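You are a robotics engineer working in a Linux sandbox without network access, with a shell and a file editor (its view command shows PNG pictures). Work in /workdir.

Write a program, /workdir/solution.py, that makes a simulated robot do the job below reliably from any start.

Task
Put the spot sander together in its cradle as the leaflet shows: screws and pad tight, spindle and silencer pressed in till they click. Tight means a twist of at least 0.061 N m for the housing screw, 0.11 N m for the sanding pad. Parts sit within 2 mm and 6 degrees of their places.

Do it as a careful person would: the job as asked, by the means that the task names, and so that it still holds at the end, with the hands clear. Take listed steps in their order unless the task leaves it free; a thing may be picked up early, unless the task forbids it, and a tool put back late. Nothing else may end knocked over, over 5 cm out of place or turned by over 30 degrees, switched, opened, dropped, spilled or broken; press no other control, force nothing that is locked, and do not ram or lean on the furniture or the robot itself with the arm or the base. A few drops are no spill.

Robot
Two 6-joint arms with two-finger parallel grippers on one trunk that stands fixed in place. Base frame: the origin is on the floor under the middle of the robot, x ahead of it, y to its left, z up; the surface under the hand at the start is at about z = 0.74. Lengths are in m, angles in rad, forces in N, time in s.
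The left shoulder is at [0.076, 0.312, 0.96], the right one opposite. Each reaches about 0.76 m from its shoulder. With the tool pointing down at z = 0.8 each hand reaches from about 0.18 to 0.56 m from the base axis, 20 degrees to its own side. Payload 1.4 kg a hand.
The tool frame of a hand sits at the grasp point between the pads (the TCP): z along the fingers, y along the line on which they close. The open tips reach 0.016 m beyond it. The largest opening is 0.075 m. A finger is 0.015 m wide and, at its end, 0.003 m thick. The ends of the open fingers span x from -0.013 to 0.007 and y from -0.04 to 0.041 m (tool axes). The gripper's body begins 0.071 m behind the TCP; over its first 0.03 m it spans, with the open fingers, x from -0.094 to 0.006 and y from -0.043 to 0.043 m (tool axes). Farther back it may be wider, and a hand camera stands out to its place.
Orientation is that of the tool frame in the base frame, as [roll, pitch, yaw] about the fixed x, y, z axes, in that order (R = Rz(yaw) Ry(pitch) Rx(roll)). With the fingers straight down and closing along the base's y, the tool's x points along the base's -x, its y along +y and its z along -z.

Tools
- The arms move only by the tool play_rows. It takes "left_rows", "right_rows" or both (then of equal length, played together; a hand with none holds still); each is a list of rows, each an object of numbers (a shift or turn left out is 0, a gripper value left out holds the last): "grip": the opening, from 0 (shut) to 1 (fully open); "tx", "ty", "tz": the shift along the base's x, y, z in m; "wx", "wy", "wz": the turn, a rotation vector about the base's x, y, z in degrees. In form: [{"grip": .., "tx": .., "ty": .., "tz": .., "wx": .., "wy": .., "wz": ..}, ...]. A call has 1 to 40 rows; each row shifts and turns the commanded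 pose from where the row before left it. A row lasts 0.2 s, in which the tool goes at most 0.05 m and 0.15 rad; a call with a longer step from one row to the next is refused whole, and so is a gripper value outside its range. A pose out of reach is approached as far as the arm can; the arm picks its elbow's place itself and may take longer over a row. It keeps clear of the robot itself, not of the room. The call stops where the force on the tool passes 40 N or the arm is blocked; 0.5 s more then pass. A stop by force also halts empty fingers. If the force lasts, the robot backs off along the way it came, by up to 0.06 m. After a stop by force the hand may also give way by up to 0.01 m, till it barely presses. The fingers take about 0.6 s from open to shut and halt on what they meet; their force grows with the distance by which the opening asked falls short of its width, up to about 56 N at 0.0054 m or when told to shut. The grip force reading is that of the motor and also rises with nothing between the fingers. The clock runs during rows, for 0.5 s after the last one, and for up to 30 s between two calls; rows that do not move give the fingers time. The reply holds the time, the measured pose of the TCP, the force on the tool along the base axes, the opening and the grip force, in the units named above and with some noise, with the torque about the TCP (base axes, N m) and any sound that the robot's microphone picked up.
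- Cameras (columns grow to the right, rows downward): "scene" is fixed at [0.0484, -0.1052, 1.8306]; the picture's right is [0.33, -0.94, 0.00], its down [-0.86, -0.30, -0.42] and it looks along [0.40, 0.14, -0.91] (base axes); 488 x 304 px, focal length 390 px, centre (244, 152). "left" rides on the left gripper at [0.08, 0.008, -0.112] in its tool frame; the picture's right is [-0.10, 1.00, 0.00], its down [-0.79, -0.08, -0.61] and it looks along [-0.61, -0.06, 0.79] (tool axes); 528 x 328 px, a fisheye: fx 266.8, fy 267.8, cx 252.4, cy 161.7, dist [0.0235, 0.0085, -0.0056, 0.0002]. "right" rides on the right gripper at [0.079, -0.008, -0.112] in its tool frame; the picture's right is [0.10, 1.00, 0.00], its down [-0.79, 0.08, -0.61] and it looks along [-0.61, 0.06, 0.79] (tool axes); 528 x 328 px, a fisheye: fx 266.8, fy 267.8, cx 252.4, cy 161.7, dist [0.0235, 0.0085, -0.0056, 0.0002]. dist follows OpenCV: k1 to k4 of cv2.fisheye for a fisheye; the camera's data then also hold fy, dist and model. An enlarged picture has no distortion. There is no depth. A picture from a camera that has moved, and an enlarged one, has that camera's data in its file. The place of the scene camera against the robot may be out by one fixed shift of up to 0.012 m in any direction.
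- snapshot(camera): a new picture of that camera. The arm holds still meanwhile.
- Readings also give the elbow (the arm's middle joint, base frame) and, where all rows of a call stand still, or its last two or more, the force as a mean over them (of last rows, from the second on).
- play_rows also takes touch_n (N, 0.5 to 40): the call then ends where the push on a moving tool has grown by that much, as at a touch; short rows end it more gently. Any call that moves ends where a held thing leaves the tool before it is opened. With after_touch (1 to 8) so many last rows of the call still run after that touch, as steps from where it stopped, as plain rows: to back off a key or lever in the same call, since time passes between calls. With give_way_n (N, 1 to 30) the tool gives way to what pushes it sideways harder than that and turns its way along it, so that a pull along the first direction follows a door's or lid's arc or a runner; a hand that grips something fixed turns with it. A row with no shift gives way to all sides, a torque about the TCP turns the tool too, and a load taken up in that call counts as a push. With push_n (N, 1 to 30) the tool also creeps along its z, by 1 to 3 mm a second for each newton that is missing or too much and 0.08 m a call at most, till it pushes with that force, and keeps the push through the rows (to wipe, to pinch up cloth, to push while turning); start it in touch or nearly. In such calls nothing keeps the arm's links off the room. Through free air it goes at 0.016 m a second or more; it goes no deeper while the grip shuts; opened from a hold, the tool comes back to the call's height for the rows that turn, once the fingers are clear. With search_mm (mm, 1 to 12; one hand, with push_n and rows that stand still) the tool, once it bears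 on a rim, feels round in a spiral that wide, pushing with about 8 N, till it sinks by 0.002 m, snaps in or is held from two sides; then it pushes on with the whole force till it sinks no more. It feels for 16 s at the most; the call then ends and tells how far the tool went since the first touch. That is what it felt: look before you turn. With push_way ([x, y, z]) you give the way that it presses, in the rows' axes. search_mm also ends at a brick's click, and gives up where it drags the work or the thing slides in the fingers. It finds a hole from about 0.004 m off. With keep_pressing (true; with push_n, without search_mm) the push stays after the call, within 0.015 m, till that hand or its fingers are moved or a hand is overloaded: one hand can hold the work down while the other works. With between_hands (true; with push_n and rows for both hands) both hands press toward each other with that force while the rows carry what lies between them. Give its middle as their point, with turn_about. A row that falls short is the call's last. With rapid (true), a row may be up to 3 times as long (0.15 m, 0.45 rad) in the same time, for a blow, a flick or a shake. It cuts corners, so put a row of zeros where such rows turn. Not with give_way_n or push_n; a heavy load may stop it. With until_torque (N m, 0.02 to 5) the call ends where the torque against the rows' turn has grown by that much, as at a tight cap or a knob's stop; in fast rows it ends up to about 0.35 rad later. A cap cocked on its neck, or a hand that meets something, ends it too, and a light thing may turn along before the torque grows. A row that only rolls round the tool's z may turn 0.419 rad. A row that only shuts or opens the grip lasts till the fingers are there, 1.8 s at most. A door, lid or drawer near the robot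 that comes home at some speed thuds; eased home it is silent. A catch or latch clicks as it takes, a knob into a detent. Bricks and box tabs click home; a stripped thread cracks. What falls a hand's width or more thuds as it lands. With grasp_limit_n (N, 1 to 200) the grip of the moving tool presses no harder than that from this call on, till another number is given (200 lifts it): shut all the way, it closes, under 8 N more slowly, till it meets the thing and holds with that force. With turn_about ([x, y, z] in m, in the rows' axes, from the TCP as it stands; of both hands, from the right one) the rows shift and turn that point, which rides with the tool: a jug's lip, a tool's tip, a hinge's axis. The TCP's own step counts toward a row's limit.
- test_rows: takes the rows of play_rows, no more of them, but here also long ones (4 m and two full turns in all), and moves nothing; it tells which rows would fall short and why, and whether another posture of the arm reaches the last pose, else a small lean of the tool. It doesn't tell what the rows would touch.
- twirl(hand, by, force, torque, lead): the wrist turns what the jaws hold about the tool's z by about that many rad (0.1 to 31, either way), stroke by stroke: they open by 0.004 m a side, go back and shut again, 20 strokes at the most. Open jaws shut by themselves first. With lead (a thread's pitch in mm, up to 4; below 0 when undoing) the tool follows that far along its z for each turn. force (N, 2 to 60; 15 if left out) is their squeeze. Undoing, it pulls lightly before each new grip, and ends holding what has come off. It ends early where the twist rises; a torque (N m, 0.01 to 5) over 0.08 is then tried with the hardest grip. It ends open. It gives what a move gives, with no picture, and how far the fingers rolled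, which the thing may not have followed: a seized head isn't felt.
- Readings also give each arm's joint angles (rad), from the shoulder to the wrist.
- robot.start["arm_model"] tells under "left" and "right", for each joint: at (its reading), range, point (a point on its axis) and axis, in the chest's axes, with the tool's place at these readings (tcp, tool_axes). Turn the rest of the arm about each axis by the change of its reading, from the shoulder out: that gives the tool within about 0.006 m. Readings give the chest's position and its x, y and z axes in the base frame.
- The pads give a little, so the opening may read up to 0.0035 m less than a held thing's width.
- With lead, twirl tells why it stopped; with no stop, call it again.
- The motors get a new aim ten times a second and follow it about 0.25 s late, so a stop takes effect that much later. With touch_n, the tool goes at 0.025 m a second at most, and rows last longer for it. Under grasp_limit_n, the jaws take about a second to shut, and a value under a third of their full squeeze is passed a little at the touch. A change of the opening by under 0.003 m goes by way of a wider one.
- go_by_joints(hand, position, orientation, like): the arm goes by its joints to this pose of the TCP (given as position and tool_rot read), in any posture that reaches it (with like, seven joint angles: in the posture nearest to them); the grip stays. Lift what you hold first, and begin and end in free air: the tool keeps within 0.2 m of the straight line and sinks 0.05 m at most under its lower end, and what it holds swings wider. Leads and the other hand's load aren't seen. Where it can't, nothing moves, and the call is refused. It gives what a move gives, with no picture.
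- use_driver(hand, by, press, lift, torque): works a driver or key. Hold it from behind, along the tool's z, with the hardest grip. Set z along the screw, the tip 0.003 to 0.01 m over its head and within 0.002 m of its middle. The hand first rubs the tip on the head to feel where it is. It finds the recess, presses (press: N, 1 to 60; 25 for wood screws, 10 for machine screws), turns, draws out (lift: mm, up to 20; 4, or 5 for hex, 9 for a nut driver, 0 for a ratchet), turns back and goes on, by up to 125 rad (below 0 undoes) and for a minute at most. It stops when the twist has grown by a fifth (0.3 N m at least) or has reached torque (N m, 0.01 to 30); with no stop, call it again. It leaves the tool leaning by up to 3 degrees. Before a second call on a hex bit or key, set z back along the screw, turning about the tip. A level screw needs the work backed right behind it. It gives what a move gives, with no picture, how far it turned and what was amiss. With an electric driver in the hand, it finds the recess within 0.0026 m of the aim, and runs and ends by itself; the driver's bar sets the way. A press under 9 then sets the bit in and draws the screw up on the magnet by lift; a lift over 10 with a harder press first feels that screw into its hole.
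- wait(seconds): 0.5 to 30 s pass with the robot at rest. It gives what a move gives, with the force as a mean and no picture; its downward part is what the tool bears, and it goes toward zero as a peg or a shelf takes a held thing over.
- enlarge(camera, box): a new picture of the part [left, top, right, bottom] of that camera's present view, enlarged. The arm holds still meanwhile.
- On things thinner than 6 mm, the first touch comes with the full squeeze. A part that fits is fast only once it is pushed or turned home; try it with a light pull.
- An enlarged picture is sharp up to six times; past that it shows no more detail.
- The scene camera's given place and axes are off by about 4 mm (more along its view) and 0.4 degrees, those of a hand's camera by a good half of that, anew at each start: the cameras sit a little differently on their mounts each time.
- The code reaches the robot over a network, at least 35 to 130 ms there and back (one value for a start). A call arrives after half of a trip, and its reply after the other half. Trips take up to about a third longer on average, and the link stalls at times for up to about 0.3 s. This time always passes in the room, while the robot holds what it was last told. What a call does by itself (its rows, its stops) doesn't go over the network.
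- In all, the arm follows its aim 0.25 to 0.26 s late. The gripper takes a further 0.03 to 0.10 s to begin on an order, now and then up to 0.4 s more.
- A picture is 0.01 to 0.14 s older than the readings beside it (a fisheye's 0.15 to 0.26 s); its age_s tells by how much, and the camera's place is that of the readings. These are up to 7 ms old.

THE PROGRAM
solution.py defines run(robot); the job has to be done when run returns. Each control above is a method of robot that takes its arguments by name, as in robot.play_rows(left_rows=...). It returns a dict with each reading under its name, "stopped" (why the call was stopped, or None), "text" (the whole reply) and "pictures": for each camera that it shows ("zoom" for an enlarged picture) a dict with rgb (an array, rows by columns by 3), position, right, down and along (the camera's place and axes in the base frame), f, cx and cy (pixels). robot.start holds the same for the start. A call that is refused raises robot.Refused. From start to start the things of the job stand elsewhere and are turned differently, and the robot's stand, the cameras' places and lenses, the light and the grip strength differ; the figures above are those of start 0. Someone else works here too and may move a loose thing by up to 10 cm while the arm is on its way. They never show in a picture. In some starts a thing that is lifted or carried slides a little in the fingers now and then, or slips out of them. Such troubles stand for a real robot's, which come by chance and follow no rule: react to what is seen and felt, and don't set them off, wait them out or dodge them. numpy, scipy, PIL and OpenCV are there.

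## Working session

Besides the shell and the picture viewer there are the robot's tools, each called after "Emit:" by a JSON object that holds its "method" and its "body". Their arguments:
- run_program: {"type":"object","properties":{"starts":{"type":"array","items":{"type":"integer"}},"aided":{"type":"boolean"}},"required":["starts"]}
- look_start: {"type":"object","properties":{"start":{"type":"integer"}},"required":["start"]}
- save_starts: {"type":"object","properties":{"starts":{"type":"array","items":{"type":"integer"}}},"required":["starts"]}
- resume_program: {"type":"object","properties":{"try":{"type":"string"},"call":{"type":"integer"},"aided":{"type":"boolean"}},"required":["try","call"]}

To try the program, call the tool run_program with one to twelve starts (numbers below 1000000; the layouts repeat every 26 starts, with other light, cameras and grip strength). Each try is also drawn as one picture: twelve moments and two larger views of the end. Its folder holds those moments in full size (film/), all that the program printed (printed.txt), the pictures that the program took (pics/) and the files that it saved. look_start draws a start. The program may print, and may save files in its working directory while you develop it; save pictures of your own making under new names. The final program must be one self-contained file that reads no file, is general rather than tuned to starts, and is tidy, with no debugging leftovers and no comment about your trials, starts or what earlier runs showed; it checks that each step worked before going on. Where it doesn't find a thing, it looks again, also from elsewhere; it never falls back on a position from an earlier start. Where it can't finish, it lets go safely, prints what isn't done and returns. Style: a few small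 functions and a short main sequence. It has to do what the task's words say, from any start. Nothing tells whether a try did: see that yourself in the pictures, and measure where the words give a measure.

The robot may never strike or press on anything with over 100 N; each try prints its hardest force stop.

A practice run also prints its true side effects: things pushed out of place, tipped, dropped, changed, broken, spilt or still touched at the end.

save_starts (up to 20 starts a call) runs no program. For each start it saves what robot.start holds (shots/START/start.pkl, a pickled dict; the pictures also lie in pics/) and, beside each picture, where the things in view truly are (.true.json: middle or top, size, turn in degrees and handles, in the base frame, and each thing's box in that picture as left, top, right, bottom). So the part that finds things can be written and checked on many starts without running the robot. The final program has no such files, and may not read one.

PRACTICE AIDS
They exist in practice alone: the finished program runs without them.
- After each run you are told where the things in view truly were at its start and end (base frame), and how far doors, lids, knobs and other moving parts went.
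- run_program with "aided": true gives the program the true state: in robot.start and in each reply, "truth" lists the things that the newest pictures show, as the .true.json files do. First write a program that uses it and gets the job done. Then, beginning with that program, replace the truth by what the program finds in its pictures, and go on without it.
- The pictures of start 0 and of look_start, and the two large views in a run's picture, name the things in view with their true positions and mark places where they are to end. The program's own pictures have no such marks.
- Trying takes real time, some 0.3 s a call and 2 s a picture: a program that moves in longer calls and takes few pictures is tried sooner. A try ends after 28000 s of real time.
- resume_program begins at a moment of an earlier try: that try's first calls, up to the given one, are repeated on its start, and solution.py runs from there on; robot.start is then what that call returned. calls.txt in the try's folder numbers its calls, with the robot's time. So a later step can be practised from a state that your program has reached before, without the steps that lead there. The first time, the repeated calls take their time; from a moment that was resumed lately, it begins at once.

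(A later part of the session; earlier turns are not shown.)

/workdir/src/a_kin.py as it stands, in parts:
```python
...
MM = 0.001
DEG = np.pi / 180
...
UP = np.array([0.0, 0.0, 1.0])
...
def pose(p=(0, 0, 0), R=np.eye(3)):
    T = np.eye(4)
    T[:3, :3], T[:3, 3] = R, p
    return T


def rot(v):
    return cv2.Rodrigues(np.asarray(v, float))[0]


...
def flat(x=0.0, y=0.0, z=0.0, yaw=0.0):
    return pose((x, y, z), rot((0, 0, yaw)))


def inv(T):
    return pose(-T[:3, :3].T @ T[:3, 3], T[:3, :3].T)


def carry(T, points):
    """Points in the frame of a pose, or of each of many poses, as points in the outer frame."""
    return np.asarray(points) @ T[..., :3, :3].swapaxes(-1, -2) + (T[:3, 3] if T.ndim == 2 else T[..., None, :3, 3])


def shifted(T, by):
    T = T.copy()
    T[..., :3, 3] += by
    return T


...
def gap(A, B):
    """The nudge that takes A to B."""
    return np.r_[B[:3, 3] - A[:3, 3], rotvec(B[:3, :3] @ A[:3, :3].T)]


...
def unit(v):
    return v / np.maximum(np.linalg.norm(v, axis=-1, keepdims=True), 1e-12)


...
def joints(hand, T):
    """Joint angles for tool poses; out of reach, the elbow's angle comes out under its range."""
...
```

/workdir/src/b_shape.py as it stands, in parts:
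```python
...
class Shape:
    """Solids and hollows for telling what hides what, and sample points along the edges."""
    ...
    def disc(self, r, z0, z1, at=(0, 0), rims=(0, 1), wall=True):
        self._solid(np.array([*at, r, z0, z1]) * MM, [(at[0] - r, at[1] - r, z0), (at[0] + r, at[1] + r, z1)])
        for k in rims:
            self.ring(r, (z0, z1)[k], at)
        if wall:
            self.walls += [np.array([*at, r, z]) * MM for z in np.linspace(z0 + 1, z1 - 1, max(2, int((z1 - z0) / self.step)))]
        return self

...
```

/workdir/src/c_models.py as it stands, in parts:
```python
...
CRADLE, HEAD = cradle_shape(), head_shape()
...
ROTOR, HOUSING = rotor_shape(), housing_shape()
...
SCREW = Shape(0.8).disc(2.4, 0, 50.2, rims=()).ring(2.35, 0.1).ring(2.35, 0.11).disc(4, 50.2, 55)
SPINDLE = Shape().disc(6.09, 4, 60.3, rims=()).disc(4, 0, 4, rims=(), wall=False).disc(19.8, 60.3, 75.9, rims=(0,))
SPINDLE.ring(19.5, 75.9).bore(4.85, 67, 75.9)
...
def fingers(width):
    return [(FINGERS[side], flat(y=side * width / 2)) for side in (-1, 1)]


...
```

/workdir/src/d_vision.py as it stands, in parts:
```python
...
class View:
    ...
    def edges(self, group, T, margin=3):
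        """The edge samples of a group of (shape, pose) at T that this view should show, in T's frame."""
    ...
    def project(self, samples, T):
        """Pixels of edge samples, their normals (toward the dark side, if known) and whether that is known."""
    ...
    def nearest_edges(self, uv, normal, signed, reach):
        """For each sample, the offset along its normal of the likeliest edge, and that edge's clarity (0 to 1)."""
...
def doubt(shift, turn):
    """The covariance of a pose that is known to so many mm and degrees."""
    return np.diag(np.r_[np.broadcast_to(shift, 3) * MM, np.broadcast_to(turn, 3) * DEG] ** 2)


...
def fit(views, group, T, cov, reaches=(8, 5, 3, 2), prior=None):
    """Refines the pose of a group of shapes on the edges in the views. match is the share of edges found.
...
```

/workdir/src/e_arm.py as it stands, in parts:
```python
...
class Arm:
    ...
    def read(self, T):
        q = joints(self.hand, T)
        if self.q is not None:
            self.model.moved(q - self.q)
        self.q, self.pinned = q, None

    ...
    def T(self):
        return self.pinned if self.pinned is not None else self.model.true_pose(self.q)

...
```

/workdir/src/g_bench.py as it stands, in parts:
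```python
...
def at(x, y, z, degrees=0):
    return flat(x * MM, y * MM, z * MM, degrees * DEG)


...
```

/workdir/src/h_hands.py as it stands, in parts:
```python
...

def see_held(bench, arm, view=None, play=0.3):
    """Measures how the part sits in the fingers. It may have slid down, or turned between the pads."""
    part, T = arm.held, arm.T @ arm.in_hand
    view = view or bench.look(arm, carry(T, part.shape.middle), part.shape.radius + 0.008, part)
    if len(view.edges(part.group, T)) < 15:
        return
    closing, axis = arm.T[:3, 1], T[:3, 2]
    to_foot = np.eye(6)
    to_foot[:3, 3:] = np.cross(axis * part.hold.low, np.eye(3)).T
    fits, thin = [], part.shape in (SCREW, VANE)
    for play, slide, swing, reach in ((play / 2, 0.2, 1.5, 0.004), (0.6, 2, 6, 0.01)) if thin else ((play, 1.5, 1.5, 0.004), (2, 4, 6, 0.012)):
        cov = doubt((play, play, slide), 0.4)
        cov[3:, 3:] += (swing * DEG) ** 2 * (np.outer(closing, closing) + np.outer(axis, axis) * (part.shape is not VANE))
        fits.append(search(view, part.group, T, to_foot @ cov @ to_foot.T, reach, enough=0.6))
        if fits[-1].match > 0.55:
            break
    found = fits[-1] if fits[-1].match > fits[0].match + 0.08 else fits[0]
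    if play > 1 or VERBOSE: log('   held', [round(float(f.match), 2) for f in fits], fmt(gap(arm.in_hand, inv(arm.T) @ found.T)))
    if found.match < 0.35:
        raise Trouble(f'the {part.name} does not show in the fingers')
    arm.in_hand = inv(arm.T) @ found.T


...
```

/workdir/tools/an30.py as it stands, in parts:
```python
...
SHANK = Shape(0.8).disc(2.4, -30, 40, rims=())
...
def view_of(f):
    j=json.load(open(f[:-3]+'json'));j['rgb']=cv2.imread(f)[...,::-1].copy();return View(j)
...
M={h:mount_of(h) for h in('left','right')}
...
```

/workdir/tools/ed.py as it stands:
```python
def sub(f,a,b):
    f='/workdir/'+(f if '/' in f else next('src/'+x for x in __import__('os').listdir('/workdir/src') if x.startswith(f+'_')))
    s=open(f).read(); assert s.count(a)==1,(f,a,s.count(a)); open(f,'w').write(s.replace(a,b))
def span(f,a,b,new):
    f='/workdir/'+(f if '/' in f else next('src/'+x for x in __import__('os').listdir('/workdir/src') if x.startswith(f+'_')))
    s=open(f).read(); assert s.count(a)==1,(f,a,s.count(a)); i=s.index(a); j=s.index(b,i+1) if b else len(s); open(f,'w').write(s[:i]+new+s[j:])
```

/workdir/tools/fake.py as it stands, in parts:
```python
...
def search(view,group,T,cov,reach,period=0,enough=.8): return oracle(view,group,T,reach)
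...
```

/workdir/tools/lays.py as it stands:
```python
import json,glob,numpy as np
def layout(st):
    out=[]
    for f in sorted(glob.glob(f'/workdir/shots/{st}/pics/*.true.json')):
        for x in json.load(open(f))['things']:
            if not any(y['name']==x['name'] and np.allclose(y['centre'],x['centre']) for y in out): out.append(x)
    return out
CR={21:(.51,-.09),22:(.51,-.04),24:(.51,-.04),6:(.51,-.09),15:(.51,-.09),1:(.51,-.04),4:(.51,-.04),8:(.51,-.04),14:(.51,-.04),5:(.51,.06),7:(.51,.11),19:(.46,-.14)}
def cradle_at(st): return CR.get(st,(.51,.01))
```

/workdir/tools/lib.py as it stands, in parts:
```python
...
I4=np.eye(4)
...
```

```bash
cd /workdir; python3 tools/an31.py 029_start73 0.51,-0.09 480 482 484 486 488 490 492 494 496 498 503 536 538 540 546 548; grep -n "def slack" -B3 -A12 src/a_kin.py; python3 - <<'E'
src=open('/workdir/tools/an30.py').read().split("if __name__")[0];exec(src)
for n in (472,476,478,480,482,528,532,534,536):
    v=view_of(f'/workdir/runs/029_start73/pics/{n}_zoom.png');T=v.T@inv(M['right']);print(n,T[:3,3]*1e3,'lean',np.arcsin(-T[2,0])/DEG,'head',np.arctan2(-T[0,1],T[1,1])/DEG,joints('right',T))
E
```

```text
480 right m 0.90 0.82 0.79 tip-hole [ 1.6  -2.73 24.95] tilt [ 0.99 -3.  ] tool [ 0.47 -2.34 73.38] q [ 0.48  1.13  0.35  1.45  0.02 -0.01] slack -0.17
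482 right m 0.89 0.80 0.79 tip-hole [-3.09 -2.75  7.45] tilt [ 0.73 -1.95] tool [-3.39 -2.25 56.2 ] q [ 0.48  1.12  0.42  1.4   0.02 -0.01] slack -0.10
484 right m 0.90 0.80 0.84 tip-hole [-4.72 -3.28  6.51] tilt [ 1.05 -2.27] tool [-3.23 -1.73 56.8 ] q [ 0.48  1.15  0.38  1.43  0.03 -0.01] slack -0.15
486 right m 0.89 0.80 0.85 tip-hole [-4.27 -2.41  7.3 ] tilt [ 0.94 -1.84] tool [-2.83 -1.03 57.58] q [ 0.48  1.15  0.36  1.44  0.03 -0.01] slack -0.16
488 right m 0.89 0.80 0.85 tip-hole [-5.6  -3.12  6.61] tilt [ 1.32 -2.3 ] tool [-4.01 -1.78 56.84] q [ 0.48  1.14  0.39  1.42  0.03 -0.01] slack -0.13
490 right m 0.89 0.79 0.84 tip-hole [-6.7  -4.27  4.47] tilt [ 1.16 -2.06] tool [-4.91 -2.8  54.84] q [ 0.48  1.13  0.42  1.41  0.03 -0.01] slack -0.10
492 right m 0.89 0.79 0.83 tip-hole [-5.38 -3.87  4.33] tilt [ 1.07 -1.94] tool [-3.6  -2.36 54.74] q [ 0.48  1.15  0.37  1.43  0.03 -0.01] slack -0.15
494 right m 0.89 0.79 0.79 tip-hole [-4.22 -3.27  7.7 ] tilt [ 0.76 -1.51] tool [-4.19 -2.9  56.53] q [ 0.48  1.15  0.38  1.43  0.03 -0.01] slack -0.14
496 right m 0.88 0.78 0.80 tip-hole [-1.38 -1.95 -1.53] tilt [ 0.65 -1.44] tool [-1.26 -1.48 47.33] q [ 0.48  1.16  0.39  1.4   0.03 -0.01] slack -0.13
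498 right m 0.88 0.78 0.77 tip-hole [ 2.61  0.27 -2.12] tilt [ 0.64 -1.13] tool [ 2.91  0.6  46.72] q [ 0.48  1.09  0.54  1.29  0.03 -0.01] slack 0.02
503 right m 0.88 0.79 0.67 tip-hole [ 9.13  3.32 -4.06] tilt [ 2.67 -4.27] tool [ 8.78  3.02 44.89] q [ 0.48  1.08  0.56  1.25  0.02 -0.01] slack 0.04
536 right m 0.89 0.79 0.78 tip-hole [ 2.42 -0.64 17.76] tilt [ 0.06 -2.24] tool [ 0.38  0.1  65.89] q [0.41 0.86 0.89 1.25 0.04 0.  ] slack 0.29
538 right m 0.84 0.77 0.86 tip-hole [-0.88  0.81  2.79] tilt [ 0.21 -2.29] tool [-2.43  1.51 50.81] q [0.41 0.85 0.97 1.18 0.04 0.01] slack 0.35
540 right m 0.83 0.78 0.84 tip-hole [0.11 0.93 8.6 ] tilt [ 0.34 -1.74] tool [-1.55  1.15 56.42] q [0.41 0.84 0.96 1.19 0.05 0.01] slack 0.34
546 right m 0.83 0.79 0.85 tip-hole [-0.17  0.87  8.22] tilt [ 0.38 -1.8 ] tool [-1.96  0.98 55.91] q [0.41 0.83 0.98 1.18 0.05 0.  ] slack 0.36
548 right m 0.83 0.78 0.86 tip-hole [-0.1   0.59  6.8 ] tilt [ 0.28 -1.83] tool [-1.64  0.92 54.62] q [0.41 0.84 0.96 1.19 0.05 0.01] slack 0.35
140-    return np.stack([none, elbow + UPPER * np.sin(q[..., 1]), elbow, wrist, 0.05 * np.sin(q[..., 4]), none], -1)
141-
142-
143:def slack(q):
144-    """How far the nearest joint is from its end; negative out of reach."""
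145-    return np.minimum(q - LOW, HIGH - q).min(-1)
472 [ 480.31 -290.84  833.27] lean 16.307395042266457 head 2.471739793456051 [ 0.02  0.58  1.65  0.62  0.02 -0.02]
476 [ 481.51 -289.6   810.62] lean 17.32243609970037 head 2.8387969435477016 [ 0.03  0.61  1.71  0.52  0.   -0.02]
478 [ 478.34 -288.77  874.71] lean 16.828951215485613 head 2.9362461232193016 [ 0.03  0.51  1.59  0.74  0.01 -0.02]
480 [507.77 -63.97 912.27] lean 12.626615199416914 head 28.493038592708135 [ 0.48  1.13  0.35  1.45  0.02 -0.01]
482 [505.99 -63.93 895.86] lean 11.111215106913782 head 28.32835487481403 [ 0.48  1.12  0.42  1.4   0.02 -0.01]
528 [ 485.02 -320.4   843.71] lean 10.784724206736236 head -1.4957925635310578 [-0.05  0.67  1.46  0.83  0.02 -0.02]
532 [ 482.56 -320.11  811.74] lean 10.196980544118214 head -1.0277364936801858 [-0.05  0.72  1.51  0.73  0.01 -0.03]
534 [ 480.57 -320.25  875.7 ] lean 9.151139800229737 head -1.0061297930327722 [-0.05  0.65  1.37  0.97  0.01 -0.03]
536 [ 481.89 -109.27  904.52] lean 8.434758664073112 head 23.643778519931075 [0.41 0.86 0.89 1.25 0.04 0.  ]
```

```bash
cd /workdir; cat tools/ed.py; python3 - <<'E'
exec(open('/workdir/tools/ed.py').read())
sub('c',"SPINDLE = Shape().disc(6.09","SHANK = Shape(0.8).disc(2.4, 0, 44, rims=())\nSPINDLE = Shape().disc(6.09")
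sub('h','''def see_held(bench, arm, view=None, play=0.3):''','''def shank_shown(view, T):
    """How much of a screw's shank (m, across the line of sight) shows where it should at that pose, less what does not."""
    samples = view.edges([(SHANK, np.eye(4))], T)
    if len(samples) == 0:
        return 0
    offset, clarity = view.nearest_edges(*view.project(samples, T), 4)
    across = np.linalg.norm(np.cross(T[:3, 2], unit(T[:3, 3] - view.T[:3, 3])))
    return (np.exp(-offset ** 2 / 8) * np.minimum(2 * clarity, 1) - 0.4).sum() * across * SHANK.step * MM / 2


def swung_screw(view, T, closing):
    """A held screw's pose, swung about its head if its shank then shows clearly better."""
    head = carry(T, 0.051 * UP)
    swings = [pose(head, rot(closing * a * DEG)) @ shifted(T, -head) for a in range(-70, 71, 2)]
    best = max(swings, key=partial(shank_shown, view))
    log('   swing', swings.index(best) * 2 - 70 if False else [s is best for s in swings].index(True) * 2 - 70, (shank_shown(view, best) - shank_shown(view, T)) / MM)
    return best if shank_shown(view, best) > shank_shown(view, T) + 2.4 * MM else T


def see_held(bench, arm, view=None, play=0.3):''')
E
cat > tools/an32.py <<'E'
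src=open('/workdir/tools/an30.py').read().split("if __name__")[0];exec(src.replace('SHANK =','SHANK2 ='))
from lays import cradle_at
log=lambda *a:None
G=[(CRADLE,I4),(HEAD,I4),(HOUSING,at(0,0,38))]
def red(v): 
    c=v.rgb.astype(int);return ((c[...,1]>c[...,0]+12)&(c[...,2]>c[...,0]+12)).mean()
run=sys.argv[1];n0=int(run.split('start')[1]);C=np.array([*cradle_at(n0%26),.74])
fs=sorted(glob.glob(f'/workdir/runs/{run}/pics/*_zoom.png'),key=lambda f:int(os.path.basename(f).split('_')[0]))
off=None;out=[];cnt=0
for f in fs[len(fs)//3:]:
    v=view_of(f)
    if red(v)<.05: continue
    ft=max((search(v,fingers(0.0068),v.T@inv(M[h]),doubt(4,0.5),0.008,enough=.7) for h in M),key=lambda f:f.match)
    if ft.match<.7: continue
    bl=v.blockers=[(s,ft.T@a,1.2*MM) for s,a in fingers(.0068)]
    s=search(v,G,flat(*C) if off is None else off,doubt(20,5),0.035 if off is None else .015,enough=.6)
    if s.match<.5: off=None;continue
    off=s.T;v.blockers=bl+[(g,s.T@a,.3*MM) for g,a in G]
    p=carry(ft.T,np.array([3,0,16])*MM);T=pose(p-0.0496*s.T[:3,2],s.T[:3,:3]);c=ft.T[:3,1]
    if len(v.edges([(SCREW,I4)],T))<15: continue
    cov=doubt(1.5,.4);cov[3:,3:]+=(3*DEG)**2*np.outer(c,c)
    r=search(v,[(SCREW,I4)],T,cov,0.004,enough=.6);T=r.T
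    if r.match<.35: continue
    head=carry(T,.051*UP);A=range(-70,71,2);sc=np.array([shank_shown(v,pose(head,rot(c*a*DEG))@shifted(T,-head)) for a in A])/MM
    out.append(f"{os.path.basename(f).split('_')[0]}:z{(inv(s.T)@T)[2,3]/MM-82:.0f},a{A[sc.argmax()]},g{sc.max()-sc[35]:.1f}"+('!!!' if sc.max()-sc[35]>2.4 else ''))
print(run,' '.join(out))
E
nproc; time (for s in 73 46 48 49 50 51 53 54 58 67 71; do OMP_NUM_THREADS=1 python3 tools/an32.py 029_start$s & done; wait)
```

```text
def sub(f,a,b):
    f='/workdir/'+(f if '/' in f else next('src/'+x for x in __import__('os').listdir('/workdir/src') if x.startswith(f+'_')))
    s=open(f).read(); assert s.count(a)==1,(f,a,s.count(a)); open(f,'w').write(s.replace(a,b))
def span(f,a,b,new):
    f='/workdir/'+(f if '/' in f else next('src/'+x for x in __import__('os').listdir('/workdir/src') if x.startswith(f+'_')))
    s=open(f).read(); assert s.count(a)==1,(f,a,s.count(a)); i=s.index(a); j=s.index(b,i+1) if b else len(s); open(f,'w').write(s[:i]+new+s[j:])
2
029_start58 438:z17,a0,g0.0 440:z2,a0,g0.0 442:z5,a0,g0.0 444:z0,a2,g0.0 446:z-5,a0,g0.0 448:z-36,a6,g0.3 462:z17,a2,g0.2 464:z7,a2,g0.2 466:z4,a0,g0.0 468:z8,a2,g0.1 470:z7,a2,g0.1 472:z-3,a0,g0.0 488:z17,a0,g0.0 490:z7,a0,g0.0 492:z-4,a0,g0.0 494:z-37,a10,g0.2
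029_start73 480:z25,a2,g0.1 482:z7,a2,g0.1 484:z7,a2,g0.4 486:z7,a2,g0.5 488:z7,a2,g0.5 490:z4,a2,g0.5 492:z4,a2,g0.5 494:z8,a4,g0.8 496:z-2,a4,g0.7 498:z-2,a4,g1.1 503:z-5,a8,g3.6!!! 507:z-16,a4,g0.2 511:z-25,a24,g2.5!!! 515:z-32,a42,g3.7!!! 536:z18,a0,g0.0 538:z3,a0,g0.0 540:z9,a0,g0.0 542:z3,a0,g0.0 544:z2,a0,g0.0 546:z8,a2,g0.2 548:z7,a0,g0.0 550:z-9,a0,g0.0 553:z-39,a8,g0.7 567:z19,a2,g0.2 569:z-0,a0,g0.0 571:z5,a2,g0.1 573:z-1,a0,g0.0 575:z-4,a0,g0.0 577:z-36,a8,g0.2
029_start46 468:z5,a2,g0.2 470:z-1,a2,g0.4 472:z0,a2,g0.3 474:z5,a2,g0.3 476:z-6,a0,g0.0 478:z-35,a4,g0.3 492:z15,a2,g0.8 494:z-2,a4,g0.1 496:z2,a2,g0.2 498:z-8,a4,g0.5 500:z-36,a8,g0.5 513:z3,a2,g0.2 516:z-3,a2,g0.4 518:z1,a2,g0.2 520:z6,a2,g0.1 522:z-1,a2,g0.0 524:z-7,a2,g0.4 526:z-39,a6,g0.7
029_start67 422:z8,a2,g0.5 424:z0,a4,g0.8 427:z4,a2,g0.4 429:z5,a2,g0.6 431:z-1,a2,g0.2 433:z-6,a2,g0.1 435:z-37,a10,g0.0 448:z17,a2,g0.6 450:z2,a2,g0.6 453:z8,a2,g0.6 455:z5,a0,g0.0 457:z4,a2,g0.1 459:z-7,a0,g0.0 461:z-35,a2,g0.1 475:z16,a2,g0.3 477:z-1,a2,g0.2 480:z2,a2,g0.5 482:z-7,a2,g0.1 484:z-35,a8,g0.5
029_start71 399:z17,a2,g0.6 401:z4,a4,g0.8 403:z5,a4,g0.9 406:z4,a2,g0.4 408:z-2,a2,g0.5 410:z-2,a2,g0.3 412:z-11,a2,g0.1 414:z-39,a6,g0.1 428:z16,a2,g0.2 430:z6,a2,g0.7 432:z6,a2,g0.5 434:z5,a2,g0.5 436:z4,a2,g0.4 438:z-2,a0,g0.0 440:z-2,a0,g0.0 442:z-11,a2,g0.2 444:z-38,a0,g0.0 458:z17,a2,g0.5 460:z7,a4,g0.4 462:z7,a2,g0.4 464:z1,a2,g0.2 466:z1,a2,g0.3 468:z-11,a0,g0.0 470:z-37,a6,g0.1
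029_start51 526:z7,a2,g0.2 528:z0,a0,g0.0 530:z1,a2,g0.3 532:z9,a2,g0.3 534:z4,a2,g0.3 536:z6,a2,g0.3 538:z-2,a2,g0.3 540:z-7,a2,g0.2 542:z-36,a8,g0.3 557:z15,a0,g0.0 563:z5,a0,g0.0 565:z-6,a0,g0.0 567:z-35,a2,g0.1 582:z16,a2,g0.0 584:z2,a2,g0.0 586:z6,a2,g0.2 588:z4,a2,g0.4 590:z-4,a2,g0.1 592:z-36,a8,g0.2
029_start50 441:z17,a2,g0.5 443:z-2,a2,g0.6 445:z1,a4,g0.5 447:z7,a2,g0.6 449:z-1,a4,g0.6 451:z-8,a2,g0.4 453:z-37,a12,g0.7 467:z14,a2,g0.5 469:z1,a2,g0.8 471:z3,a4,g0.4 473:z9,a2,g0.8 475:z5,a4,g0.9 477:z5,a4,g1.0 479:z5,a2,g0.8 481:z-5,a2,g0.6 483:z-37,a6,g0.6 498:z15,a2,g0.4 500:z1,a2,g0.1 502:z6,a2,g0.5 504:z4,a4,g0.6 506:z2,a2,g0.1 508:z-2,a2,g0.5 510:z-9,a2,g0.1 512:z-39,a16,g0.5
029_start48 495:z16,a2,g0.6 497:z-2,a4,g0.6 499:z-0,a2,g0.4 501:z4,a2,g0.4 503:z-0,a2,g0.6 506:z-3,a4,g0.4 508:z-34,a14,g0.5 521:z12,a2,g0.7 523:z-2,a2,g0.6 525:z0,a2,g0.5 527:z9,a2,g0.8 529:z6,a4,g0.7 531:z-2,a2,g0.6 533:z-7,a2,g0.4 550:z15,a2,g0.4 552:z3,a2,g0.4 554:z3,a2,g0.4 556:z-2,a2,g0.5 558:z6,a2,g0.5 560:z1,a2,g0.5 562:z0,a2,g0.5 564:z5,a2,g0.5 567:z-4,a2,g0.1 569:z-34,a10,g0.8
029_start53 454:z6,a2,g0.3 456:z2,a2,g0.1 458:z1,a2,g0.2 460:z3,a2,g0.3 462:z-2,a2,g0.3 464:z-9,a2,g0.6 466:z-38,a22,g0.9 480:z13,a0,g0.0 482:z-3,a2,g0.1 484:z3,a0,g0.0 486:z2,a0,g0.0 488:z3,a2,g0.2 490:z4,a2,g0.1 492:z6,a2,g0.3 494:z2,a0,g0.0 496:z-3,a0,g0.0 498:z-11,a0,g0.0 500:z-43,a-56,g0.1 514:z14,a2,g0.5 516:z-1,a0,g0.0 518:z1,a2,g0.3 520:z-1,a2,g0.4 522:z9,a2,g0.5 524:z4,a2,g0.4 526:z2,a2,g0.3 528:z6,a2,g0.5 530:z-7,a2,g0.2 532:z-36,a16,g0.4
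029_start49 476:z21,a0,g0.0 478:z4,a0,g0.0 480:z-0,a2,g0.0 482:z9,a2,g0.0 484:z1,a2,g0.1 486:z3,a0,g0.0 488:z-2,a2,g0.0 490:z-28,a4,g0.1 495:z-31,a2,g0.2 508:z16,a2,g0.2 510:z4,a2,g0.0 512:z7,a2,g0.3 514:z2,a2,g0.8 516:z5,a2,g0.3 518:z5,a2,g0.5 520:z4,a0,g0.0 522:z7,a2,g0.4 525:z-0,a0,g0.0 527:z-2,a2,g0.1 529:z-35,a4,g0.1 543:z20,a0,g0.0 545:z5,a0,g0.0 547:z5,a0,g0.0 549:z4,a0,g0.0 551:z2,a0,g0.0 554:z6,a0,g0.0 556:z3,a0,g0.0 558:z5,a0,g0.0 560:z-4,a2,g0.1 562:z-34,a6,g0.5
029_start54 545:z4,a2,g0.4 547:z-0,a2,g0.5 549:z-2,a4,g0.3 551:z4,a2,g0.7 553:z7,a2,g0.4 555:z1,a2,g0.5 557:z8,a2,g0.4 559:z-1,a2,g0.4 561:z-7,a4,g0.2 563:z-34,a14,g0.3 586:z16,a2,g0.4 588:z0,a2,g0.5 590:z2,a2,g0.4 592:z6,a2,g0.6 594:z3,a2,g0.8 596:z3,a2,g0.4 598:z5,a6,g0.8 600:z6,a2,g0.8 602:z-0,a2,g0.2 604:z4,a2,g0.7 606:z-2,a2,g0.1 608:z6,a2,g0.7 611:z10,a2,g0.7 613:z3,a2,g0.5 615:z3,a2,g0.4 617:z3,a2,g0.6 619:z-1,a0,g0.0 621:z-9,a2,g0.1 641:z14,a2,g0.6 644:z1,a2,g0.3 646:z0,a2,g0.4 648:z3,a2,g0.2 650:z-6,a2,g0.6 652:z-35,a6,g0.6
real	1m19.174s
user	2m33.044s
sys	0m1.841s
```

```bash
cd /workdir; python3 - <<'E'
exec(open('/workdir/tools/ed.py').read())
span('h','def swung_screw(','def see_held(','''def swung_screw(view, T, closing):
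    """A held screw's pose, swung about its head if its shank then shows clearly better."""
    head, sight = carry(T, 0.051 * UP), unit(T[:3, 3] - view.T[:3, 3])
    swings = [pose(head, rot(sight * aside * DEG) @ rot(closing * swing * DEG)) @ shifted(T, -head)
              for swing in (-20, -14, -9, -5, 5, 9, 14, 20, 27, 35, 44, 54, 65) for aside in (-4, -2, 0, 2, 4)]
    best = max(swings, key=partial(shank_shown, view))
    gain = shank_shown(view, best) - max(shank_shown(view, T), shank_shown(view, fit([view], [(SCREW, np.eye(4))], T, doubt(0.3, 1.5)).T))
    if gain > 1.2 * MM: log('   swing', gain / MM, fmt(gap(T, best)))
    return best if gain > 2 * MM else T


''')
E
python3 - <<'E'
s=open('/workdir/tools/an32.py').read()
i=s.index("    head=carry(T,.051");j=s.index("print(run")
s=s[:i]+'''    t0=time.process_time();L.clear();B=swung_screw(v,T,c);cnt+=1;tt=time.process_time()-t0
    if L: out.append(f"{os.path.basename(f).split('_')[0]}:g{L[0][1]:.1f} {L[0][2]}")
'''+"print(run,cnt,'cpu %.2f'%tt,' '.join(out))\n"
s=s.replace("log=lambda *a:None","L=[];log=lambda *a:L.append(a)")
open('/workdir/tools/an32.py','w').write(s)
E
time (for s in 73 46 48 50 53 54 71; do OMP_NUM_THREADS=1 python3 tools/an32.py 029_start$s & done; wait)
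```

```text
029_start46 18 cpu 0.17 
029_start73 29 cpu 0.17 503:g3.7 [-7.02 -3.83 0.40 -4.30 7.91 0.19] 507:g1.7 [-34.71 -21.06 22.19 -27.34 46.49 1.36] 511:g10.8 [-34.99 -20.61 22.17 -27.05 46.67 0.70] 515:g15.5 [-39.65 -22.93 30.00 -32.36 56.31 0.27]
029_start71 24 cpu 0.17 
029_start50 24 cpu 0.16 
029_start48 24 cpu 0.17 
029_start53 28 cpu 0.17 
029_start54 34 cpu 0.16 
real	0m52.475s
user	1m41.057s
sys	0m0.786s
```

```bash
cd /workdir && ls && wc -l src/*.py && cat src/g_bench.py
```

```text
old
pics
runs
shots
solution.py
src
start0
tools
v
   145 src/a_kin.py
   139 src/b_shape.py
   149 src/c_models.py
   216 src/d_vision.py
   296 src/e_arm.py
   176 src/f_plan.py
   222 src/g_bench.py
   371 src/h_hands.py
   158 src/i_steps.py
   153 src/j_survey.py
   136 src/k_main.py
  2161 total


# ---------------------------------------------------------------- the bench with its parts, and both arms

def at(x, y, z, degrees=0):
    return flat(x * MM, y * MM, z * MM, degrees * DEG)


def level(T, z=0.0):
    return flat(*T[:2, 3], z, yaw_of(T))


def resting(T, rest):
    """A measured pose, put at the height and the tilt of that rest."""
    return flat(*T[:2, 3], rest[2, 3], yaw_of(T @ inv(rest))) @ pose(R=rest[:3, :3])


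def at_rest(thing, T):
    """A measured pose, put into the rest on the table that it is near to; None if the thing lies askew."""
    for rest in thing.rests:
        if abs(carry(T, thing.shape.middle) - carry(rest, thing.shape.middle))[2] < 7 * MM and T[:3, 2] @ resting(T, rest)[:3, 2] > 0.99:
            return resting(T, rest)


AHEAD = np.array([0.5, 0.0, TABLE])
SCREW_THREAD = Thread(rest=5.1 * MM, turns=6.5, opening=0.0145, light=28, hard=56, press=5, slide=5.2, torque=0.12)
PAD_THREAD = Thread(rest=3.5 * MM, turns=3.15, opening=WIDEST, light=8, hard=12, press=0, slide=0, torque=0.2)
SLOTS = [at(*polar(12.4, a), 2, a) for a in range(0, 360, 72)]


class Bench:
    """The things and both arms. Until the cradle is found, the bench frame stands straight ahead of the robot."""

    def __init__(self, robot):
        self.robot = robot
        self.arms = [Arm(robot, hand, -AHEAD) for hand in ('left', 'right')]
        self.busy = self.arms[0]
        self.cradle = cradle = Thing('cradle', CRADLE, place=np.eye(4))
        self.trunk = Thing('trunk', TRUNK, place=flat(*-AHEAD[:2]))
        self.racks = vanes, screws, pads = Thing('vane rack', VANE_RACK), Thing('screw rack', SCREW_RACK), Thing('pad rack', PAD_RACK)
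        self.leaflet = Thing('leaflet', LEAFLET)
        self.fixtures = [cradle, self.trunk, *self.racks, Thing('key', HEX_KEY, rack=Rack(pads, np.eye(4))), self.leaflet]
        self.head = head = Part('head', HEAD, 360, 0, None, seat(cradle, np.eye(4), 0), (0.5, 0.7))
        self.bronze = Part('bronze plate', BRONZE_PLATE, 360, 2, hold(56, 2.2), seat(head, at(0, 0, 38), 34))
        self.rotor = Part('rotor', ROTOR, 72, 1, hold(32, 12), seat(self.bronze, at(0, 0, 6, -90), 2), (0.6, 4))
        self.cylinder = Part('cylinder', CYLINDER, 360, 2.4, hold(56, 10), seat(head, at(0, 0, 46), 26))
        self.vanes = [Part('vane', VANE, 180, 0, hold(2.9, 11.5, 20), seat(self.rotor, slot, 20, 11), (1, 2),
                           Rack(vanes, at(0, y, 7)), headings=(0, np.pi)) for slot, y in zip(SLOTS, VANE_PLACES)]
        self.grey = Part('grey plate', GREY_PLATE, 360, 1, hold(56, 2.2), seat(head, at(0, 0, 66), 6))
        self.bearings = [Part('first bearing', BEARING, 0, 0.3, hold(28, 5.1), seat(head, at(0, 0, 35), 3, 1)),
                         Part('second bearing', BEARING, 0, 0.3, hold(28, 5.1), seat(self.grey, at(0, 0, 3), 5, 2.5))]
        self.housing = Part('housing', HOUSING, 360, 2.3, hold(36, 46, 50), seat(head, at(0, 0, 38), 36), (0.4, 1))
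        self.screws = [Part('screw', SCREW, 0, 0.1, hold(8, 48.5), seat(self.housing, at(*hole, -6.2), 50, 16, thread=SCREW_THREAD),
                            rack=Rack(screws, at(0, y, 9))) for hole, y in zip(SCREW_HOLES, SCREW_PLACES)]
        self.spindle = Part('spindle', SPINDLE, 0, 2, hold(40, 67, 50), seat(self.housing, at(0, 0, -3.9), 59.5, 2, clicks=True),
                            rests=[lying(76.2, 38, 14)], leans=np.arange(-102, 103, 6) * DEG, inset=5 * MM)
        self.silencer = Part('silencer', SILENCER, 0, 0.3, hold(13.9, 18), seat(head, at(*SILENCER_HOLE, 28.7), 8, 1.5, clicks=True),
                             rack=Rack(screws, at(0, -2, 36)))
        self.pad = Part('pad', PAD, 0, 0.4, hold(62, 17), seat(self.spindle, at(0, 0, 68), 8, 3.7, thread=PAD_THREAD),
                        rack=Rack(pads, at(0, 45, 36)))
        self.parts = [head, self.bearings[0], self.bronze, self.rotor, self.cylinder, *self.vanes, self.grey, self.bearings[1],
                      self.housing, *self.screws, self.spindle, self.silencer, self.pad]
        head.sits = head.seat.pose

    def centre_on(self, p):
        """Moves the bench frame to that point of the table."""
        self.trunk.place = shifted(self.trunk.place, -p)
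        for arm in self.arms:
            arm.model.base[:] -= p

    def free_slots(self, *taken):
        taken = [vane.seat.pose for vane in self.vanes if vane.sits is not None or vane in taken]
        return [slot for slot in SLOTS if all(np.linalg.norm(gap(slot, T)[:3]) > 5 * MM for T in taken)]

    def standing_in(self, rack):
        return [rack] + [part for part in self.parts if part.rack and part.rack.thing is rack]

    def lies_on_another(self, part):
        loose = [p for p in self.parts if p.sits is None and not p.rack]
        axis = carry(part.T, np.linspace(0, part.shape.high[2], 7)[:, None] * UP)
        offsets = [(axis - carry(p.T, p.shape.middle), p.shape.high[0]) for p in loose if p is not part]
        return part in loose and any(off[3, 2] > 4 * MM and np.hypot(*off.T[:2]).min() < 0.9 * radius for off, radius in offsets)

    def other(self, arm):
        return self.arms[arm is self.arms[0]]

    def obstacles(self, *left_out):
        left_out += tuple(arm.held for arm in self.arms)
        return [(t.shape, t.T) for t in self.fixtures + self.parts if t.T is not None and t not in left_out]

    def sander(self):
        """The cradle and what is fitted in it so far."""
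        return [self.cradle] + [p for p in self.parts if p.sits is not None]

    def travel(self, arm, goal, width=None):
        self.busy, arm.lead, balls = arm, arm.LEAD, hand_balls(max(arm.width, width or 0))
        if arm.held:
            own = arm.held.balls()
            balls = np.vstack([balls, np.c_[carry(arm.in_hand, own[:, :3]), own[:, 3]]])
        for again in (False, True):
            up, down = route(arm, goal, balls, self.obstacles() + self.other(arm).limbs())
            if arm.go(*up, *up[-1:], *down[:1], *down, width=width) not in ('', SHORT):
                raise Trouble(f'the {arm.hand} arm was stopped on its way')
            off = gap(arm.T, goal)
            if again or not arm.unsure and np.linalg.norm(off[:3]) < 0.014 and np.linalg.norm(off[3:]) < 3 * DEG:
                break
            log('   resync', fmt(off))
            arm.find_aim()
        if np.linalg.norm(gap(arm.T, goal)[:3]) > 0.03:
            raise Trouble(f'the {arm.hand} arm does not get there')

    def park(self, arm):
        side = 1 if arm.hand == 'left' else -1
        T = tool(np.array([0.29, 0.35 * side, 0.94]) + arm.model.base, 0.2 * side, 10 * DEG)
        if np.linalg.norm(gap(arm.T, T)[:3]) > 0.03:
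            self.travel(arm, T)

    def look(self, arm, p, radius, *subjects):
        """A view in which all but the subjects block the sight."""
        view = arm.look(p, radius)
        things = self.obstacles(*subjects) + self.other(arm).body()
        things += [(a.held.shape, a.T @ a.in_hand) for a in self.arms if a.held and a.held not in subjects]
        view.blockers += [(shape, T, 1.5 * MM) for shape, T in things]
        return view

    def viewpoint(self, arm, p, distance, offset=0.0, lean=10 * DEG):
        """The tool pose nearest to that lean from which the camera has p in sight, clear of the fingers."""
        for lean in np.arange(lean, 60 * DEG, 4 * DEG):
            T = tool((0, 0, 0), arm.bearing(p) + offset, lean)
            T = shifted(T, p - carry(T @ arm.lens, [0, -distance * np.sin(12 * DEG), distance * np.cos(12 * DEG)]))
            while clearance(T[None], hand_balls(WIDEST), self.obstacles())[0] < 0.015 or T[2, 3] < 0.04:
                T = shifted(T, 0.01 * UP)
            if arm.slack(T) > 0.16:
                break
        return T

    def sight_on(self, arm, things, p, radius, reach, cov=np.zeros((6, 6))):
        """Corrects the arm by a look at things that stand together, the first of them at a place known to cov.
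        Returns the view, placed where they show it to be."""
        base = things[0]
        for wider in (1, 1.5):
            view = self.look(arm, np.array(p), radius * wider, *things)
            group, fits = [(t.shape, inv(base.T) @ t.T) for t in things], []
            for farther in (1, 2.5):
                fits.append(search(view, group, base.T, doubt(10, min(150 * reach * farther, 4)), reach * farther, enough=0.65))
                if fits[-1].match > 0.62:
                    break
            found = max(fits, key=lambda found: found.match)
            if found.match > 0.42:
                seen_from = inv(found.T) @ view.T
                base.place = arm.learn(view, found, base.T, cov)
                arm.pin(view, base.T @ seen_from)
                return view
        raise Trouble(f'the {base.name} is out of sight')

    def sight(self, arm, p=(0, -0.005, 0.04), radius=0.075, reach=0.008):
        return self.sight_on(arm, self.sander(), p, radius, reach)

    def refit(self, view, part, among, cov, reach=0):
        """Measures in such a view how one of those things stands, with all that sits on it."""
        others, own = view.blockers, [t for t in among if t is part or t.sits is not None and t.seat.mate is part]
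        group = [(t.shape, inv(part.T) @ t.T) for t in own]
        view.blockers = [b for b in others if b[0] is not part.shape] + [(t.shape, t.T, 0.3 * MM) for t in among if t not in own]
        found = search(view, group, part.T, cov, reach, enough=0.6) if reach else fit([view], group, part.T, cov, (6, 4, 3, 2))
        view.blockers = others
        return found

    def locate(self, arm, part, reach):
        """Measures where a part stands in its rack, or lies within reach of where it was; tells whether it showed."""
        if part.rack:
            return self.locate_in_rack(arm, part, reach)
        middle, tilt = carry(part.T, part.shape.middle), 6 if at_rest(part, part.T) is None else 3
        view = self.look(arm, middle, part.shape.radius + reach + 0.004, part)
        fits = []
        for turn in (0, 8, -8, 16, -16) if part.T[2, 2] < 0.9 else (0,):
            fits.append(search(view, part.group, turned(part.T, middle, turn * DEG), doubt(10, (tilt, tilt, 10)), reach, part.period, 0.7))
            if fits[-1].match > 0.6:
                break
        found = max(fits, key=lambda found: found.match)
        if found.match > 0.5:
            rest = None if self.lies_on_another(part) else at_rest(part, found.T)
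            part.place = found.T if rest is None else arm.learn(view, found, rest, doubt((100, 100, 0.2), (0.2, 0.2, 90)))
        return found.match > 0.5

    def locate_in_rack(self, arm, part, reach):
        rack, top = part.rack.thing, carry(part.T, part.shape.high * UP * 0.7)
        if rack is self.cradle:
            view = self.sight(arm, (top + 0.03 * UP) / 2, 0.07 + part.shape.high[0] / 2)
            found = self.refit(view, part, self.sander() + [part], doubt(2, (3, 3, 5)), 0.005)
        else:
            view = self.sight_on(arm, self.standing_in(rack), top, 0.055, reach, doubt((3, 3, 0.1), (0.1, 0.1, 0.5)))
            found = self.refit(view, part, self.standing_in(rack), doubt((0.6, 0.6, 0.15), 5 if part.shape is VANE else 2), 0.0025)
        log('   in rack', found.match, fmt(gap(part.T, found.T)), fp(rack.T))
        if found.match > 0.4:
            part.rack = Rack(rack, inv(rack.T) @ found.T)
        return found.match > 0.4

    def seat_ease(self, arm, part, tools):
        """How easily the arm takes the part in with the tool at these poses, which are for the part fully home."""
        floor = part.goal[2, 3] + part.seat.stop + part.hold.low + 3 * MM
        rise = part.seat.depth - part.seat.stop + 0.012
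        ease = hold_ease(arm, shifted(tools, part.seat.stop * UP), part.hold.width, rise, self.obstacles(part), floor)
        return ease - np.maximum(np.arccos(np.minimum(-tools[..., 2, 2], 1)) - 20 * DEG, 0)

    def goal_ease(self, arm, part):
        if part in self.vanes:
            return np.max([any_turn(part, self.seat_ease(arm, part, self.rotor.T @ slot @ part.grasps)) for slot in self.free_slots()], 0)
        return any_turn(part, self.seat_ease(arm, part, part.goal @ part.grasps))

    def pick_ease(self, arm, part):
        tools, obstacles = part.T @ part.grasps, self.obstacles(part)
        ease = hold_ease(arm, tools, part.hold.width, 0.03, obstacles)
        able = ease > -np.inf
        cameras = carry(shifted(tools[able], hover(part) * UP), [arm.lens[:3, 3]])[:, 0]
        top = carry(part.T, part.shape.middle) + UP * (part.shape.high[2] - part.shape.middle[2]) * part.T[2, 2]
        ease[able] -= 2 * hidden_from(top, cameras, [(shape, T, 0.4 * part.hold.width * (top[2] < 0.025)) for shape, T in obstacles])
        return ease


def hover(part):
    """How far over its grasp the hand stands to look at a part."""
    return (part.shape.high[2] - part.hold.low + 0.02) if part.T is None or part.T[2, 2] > 0.9 else 0.045
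```

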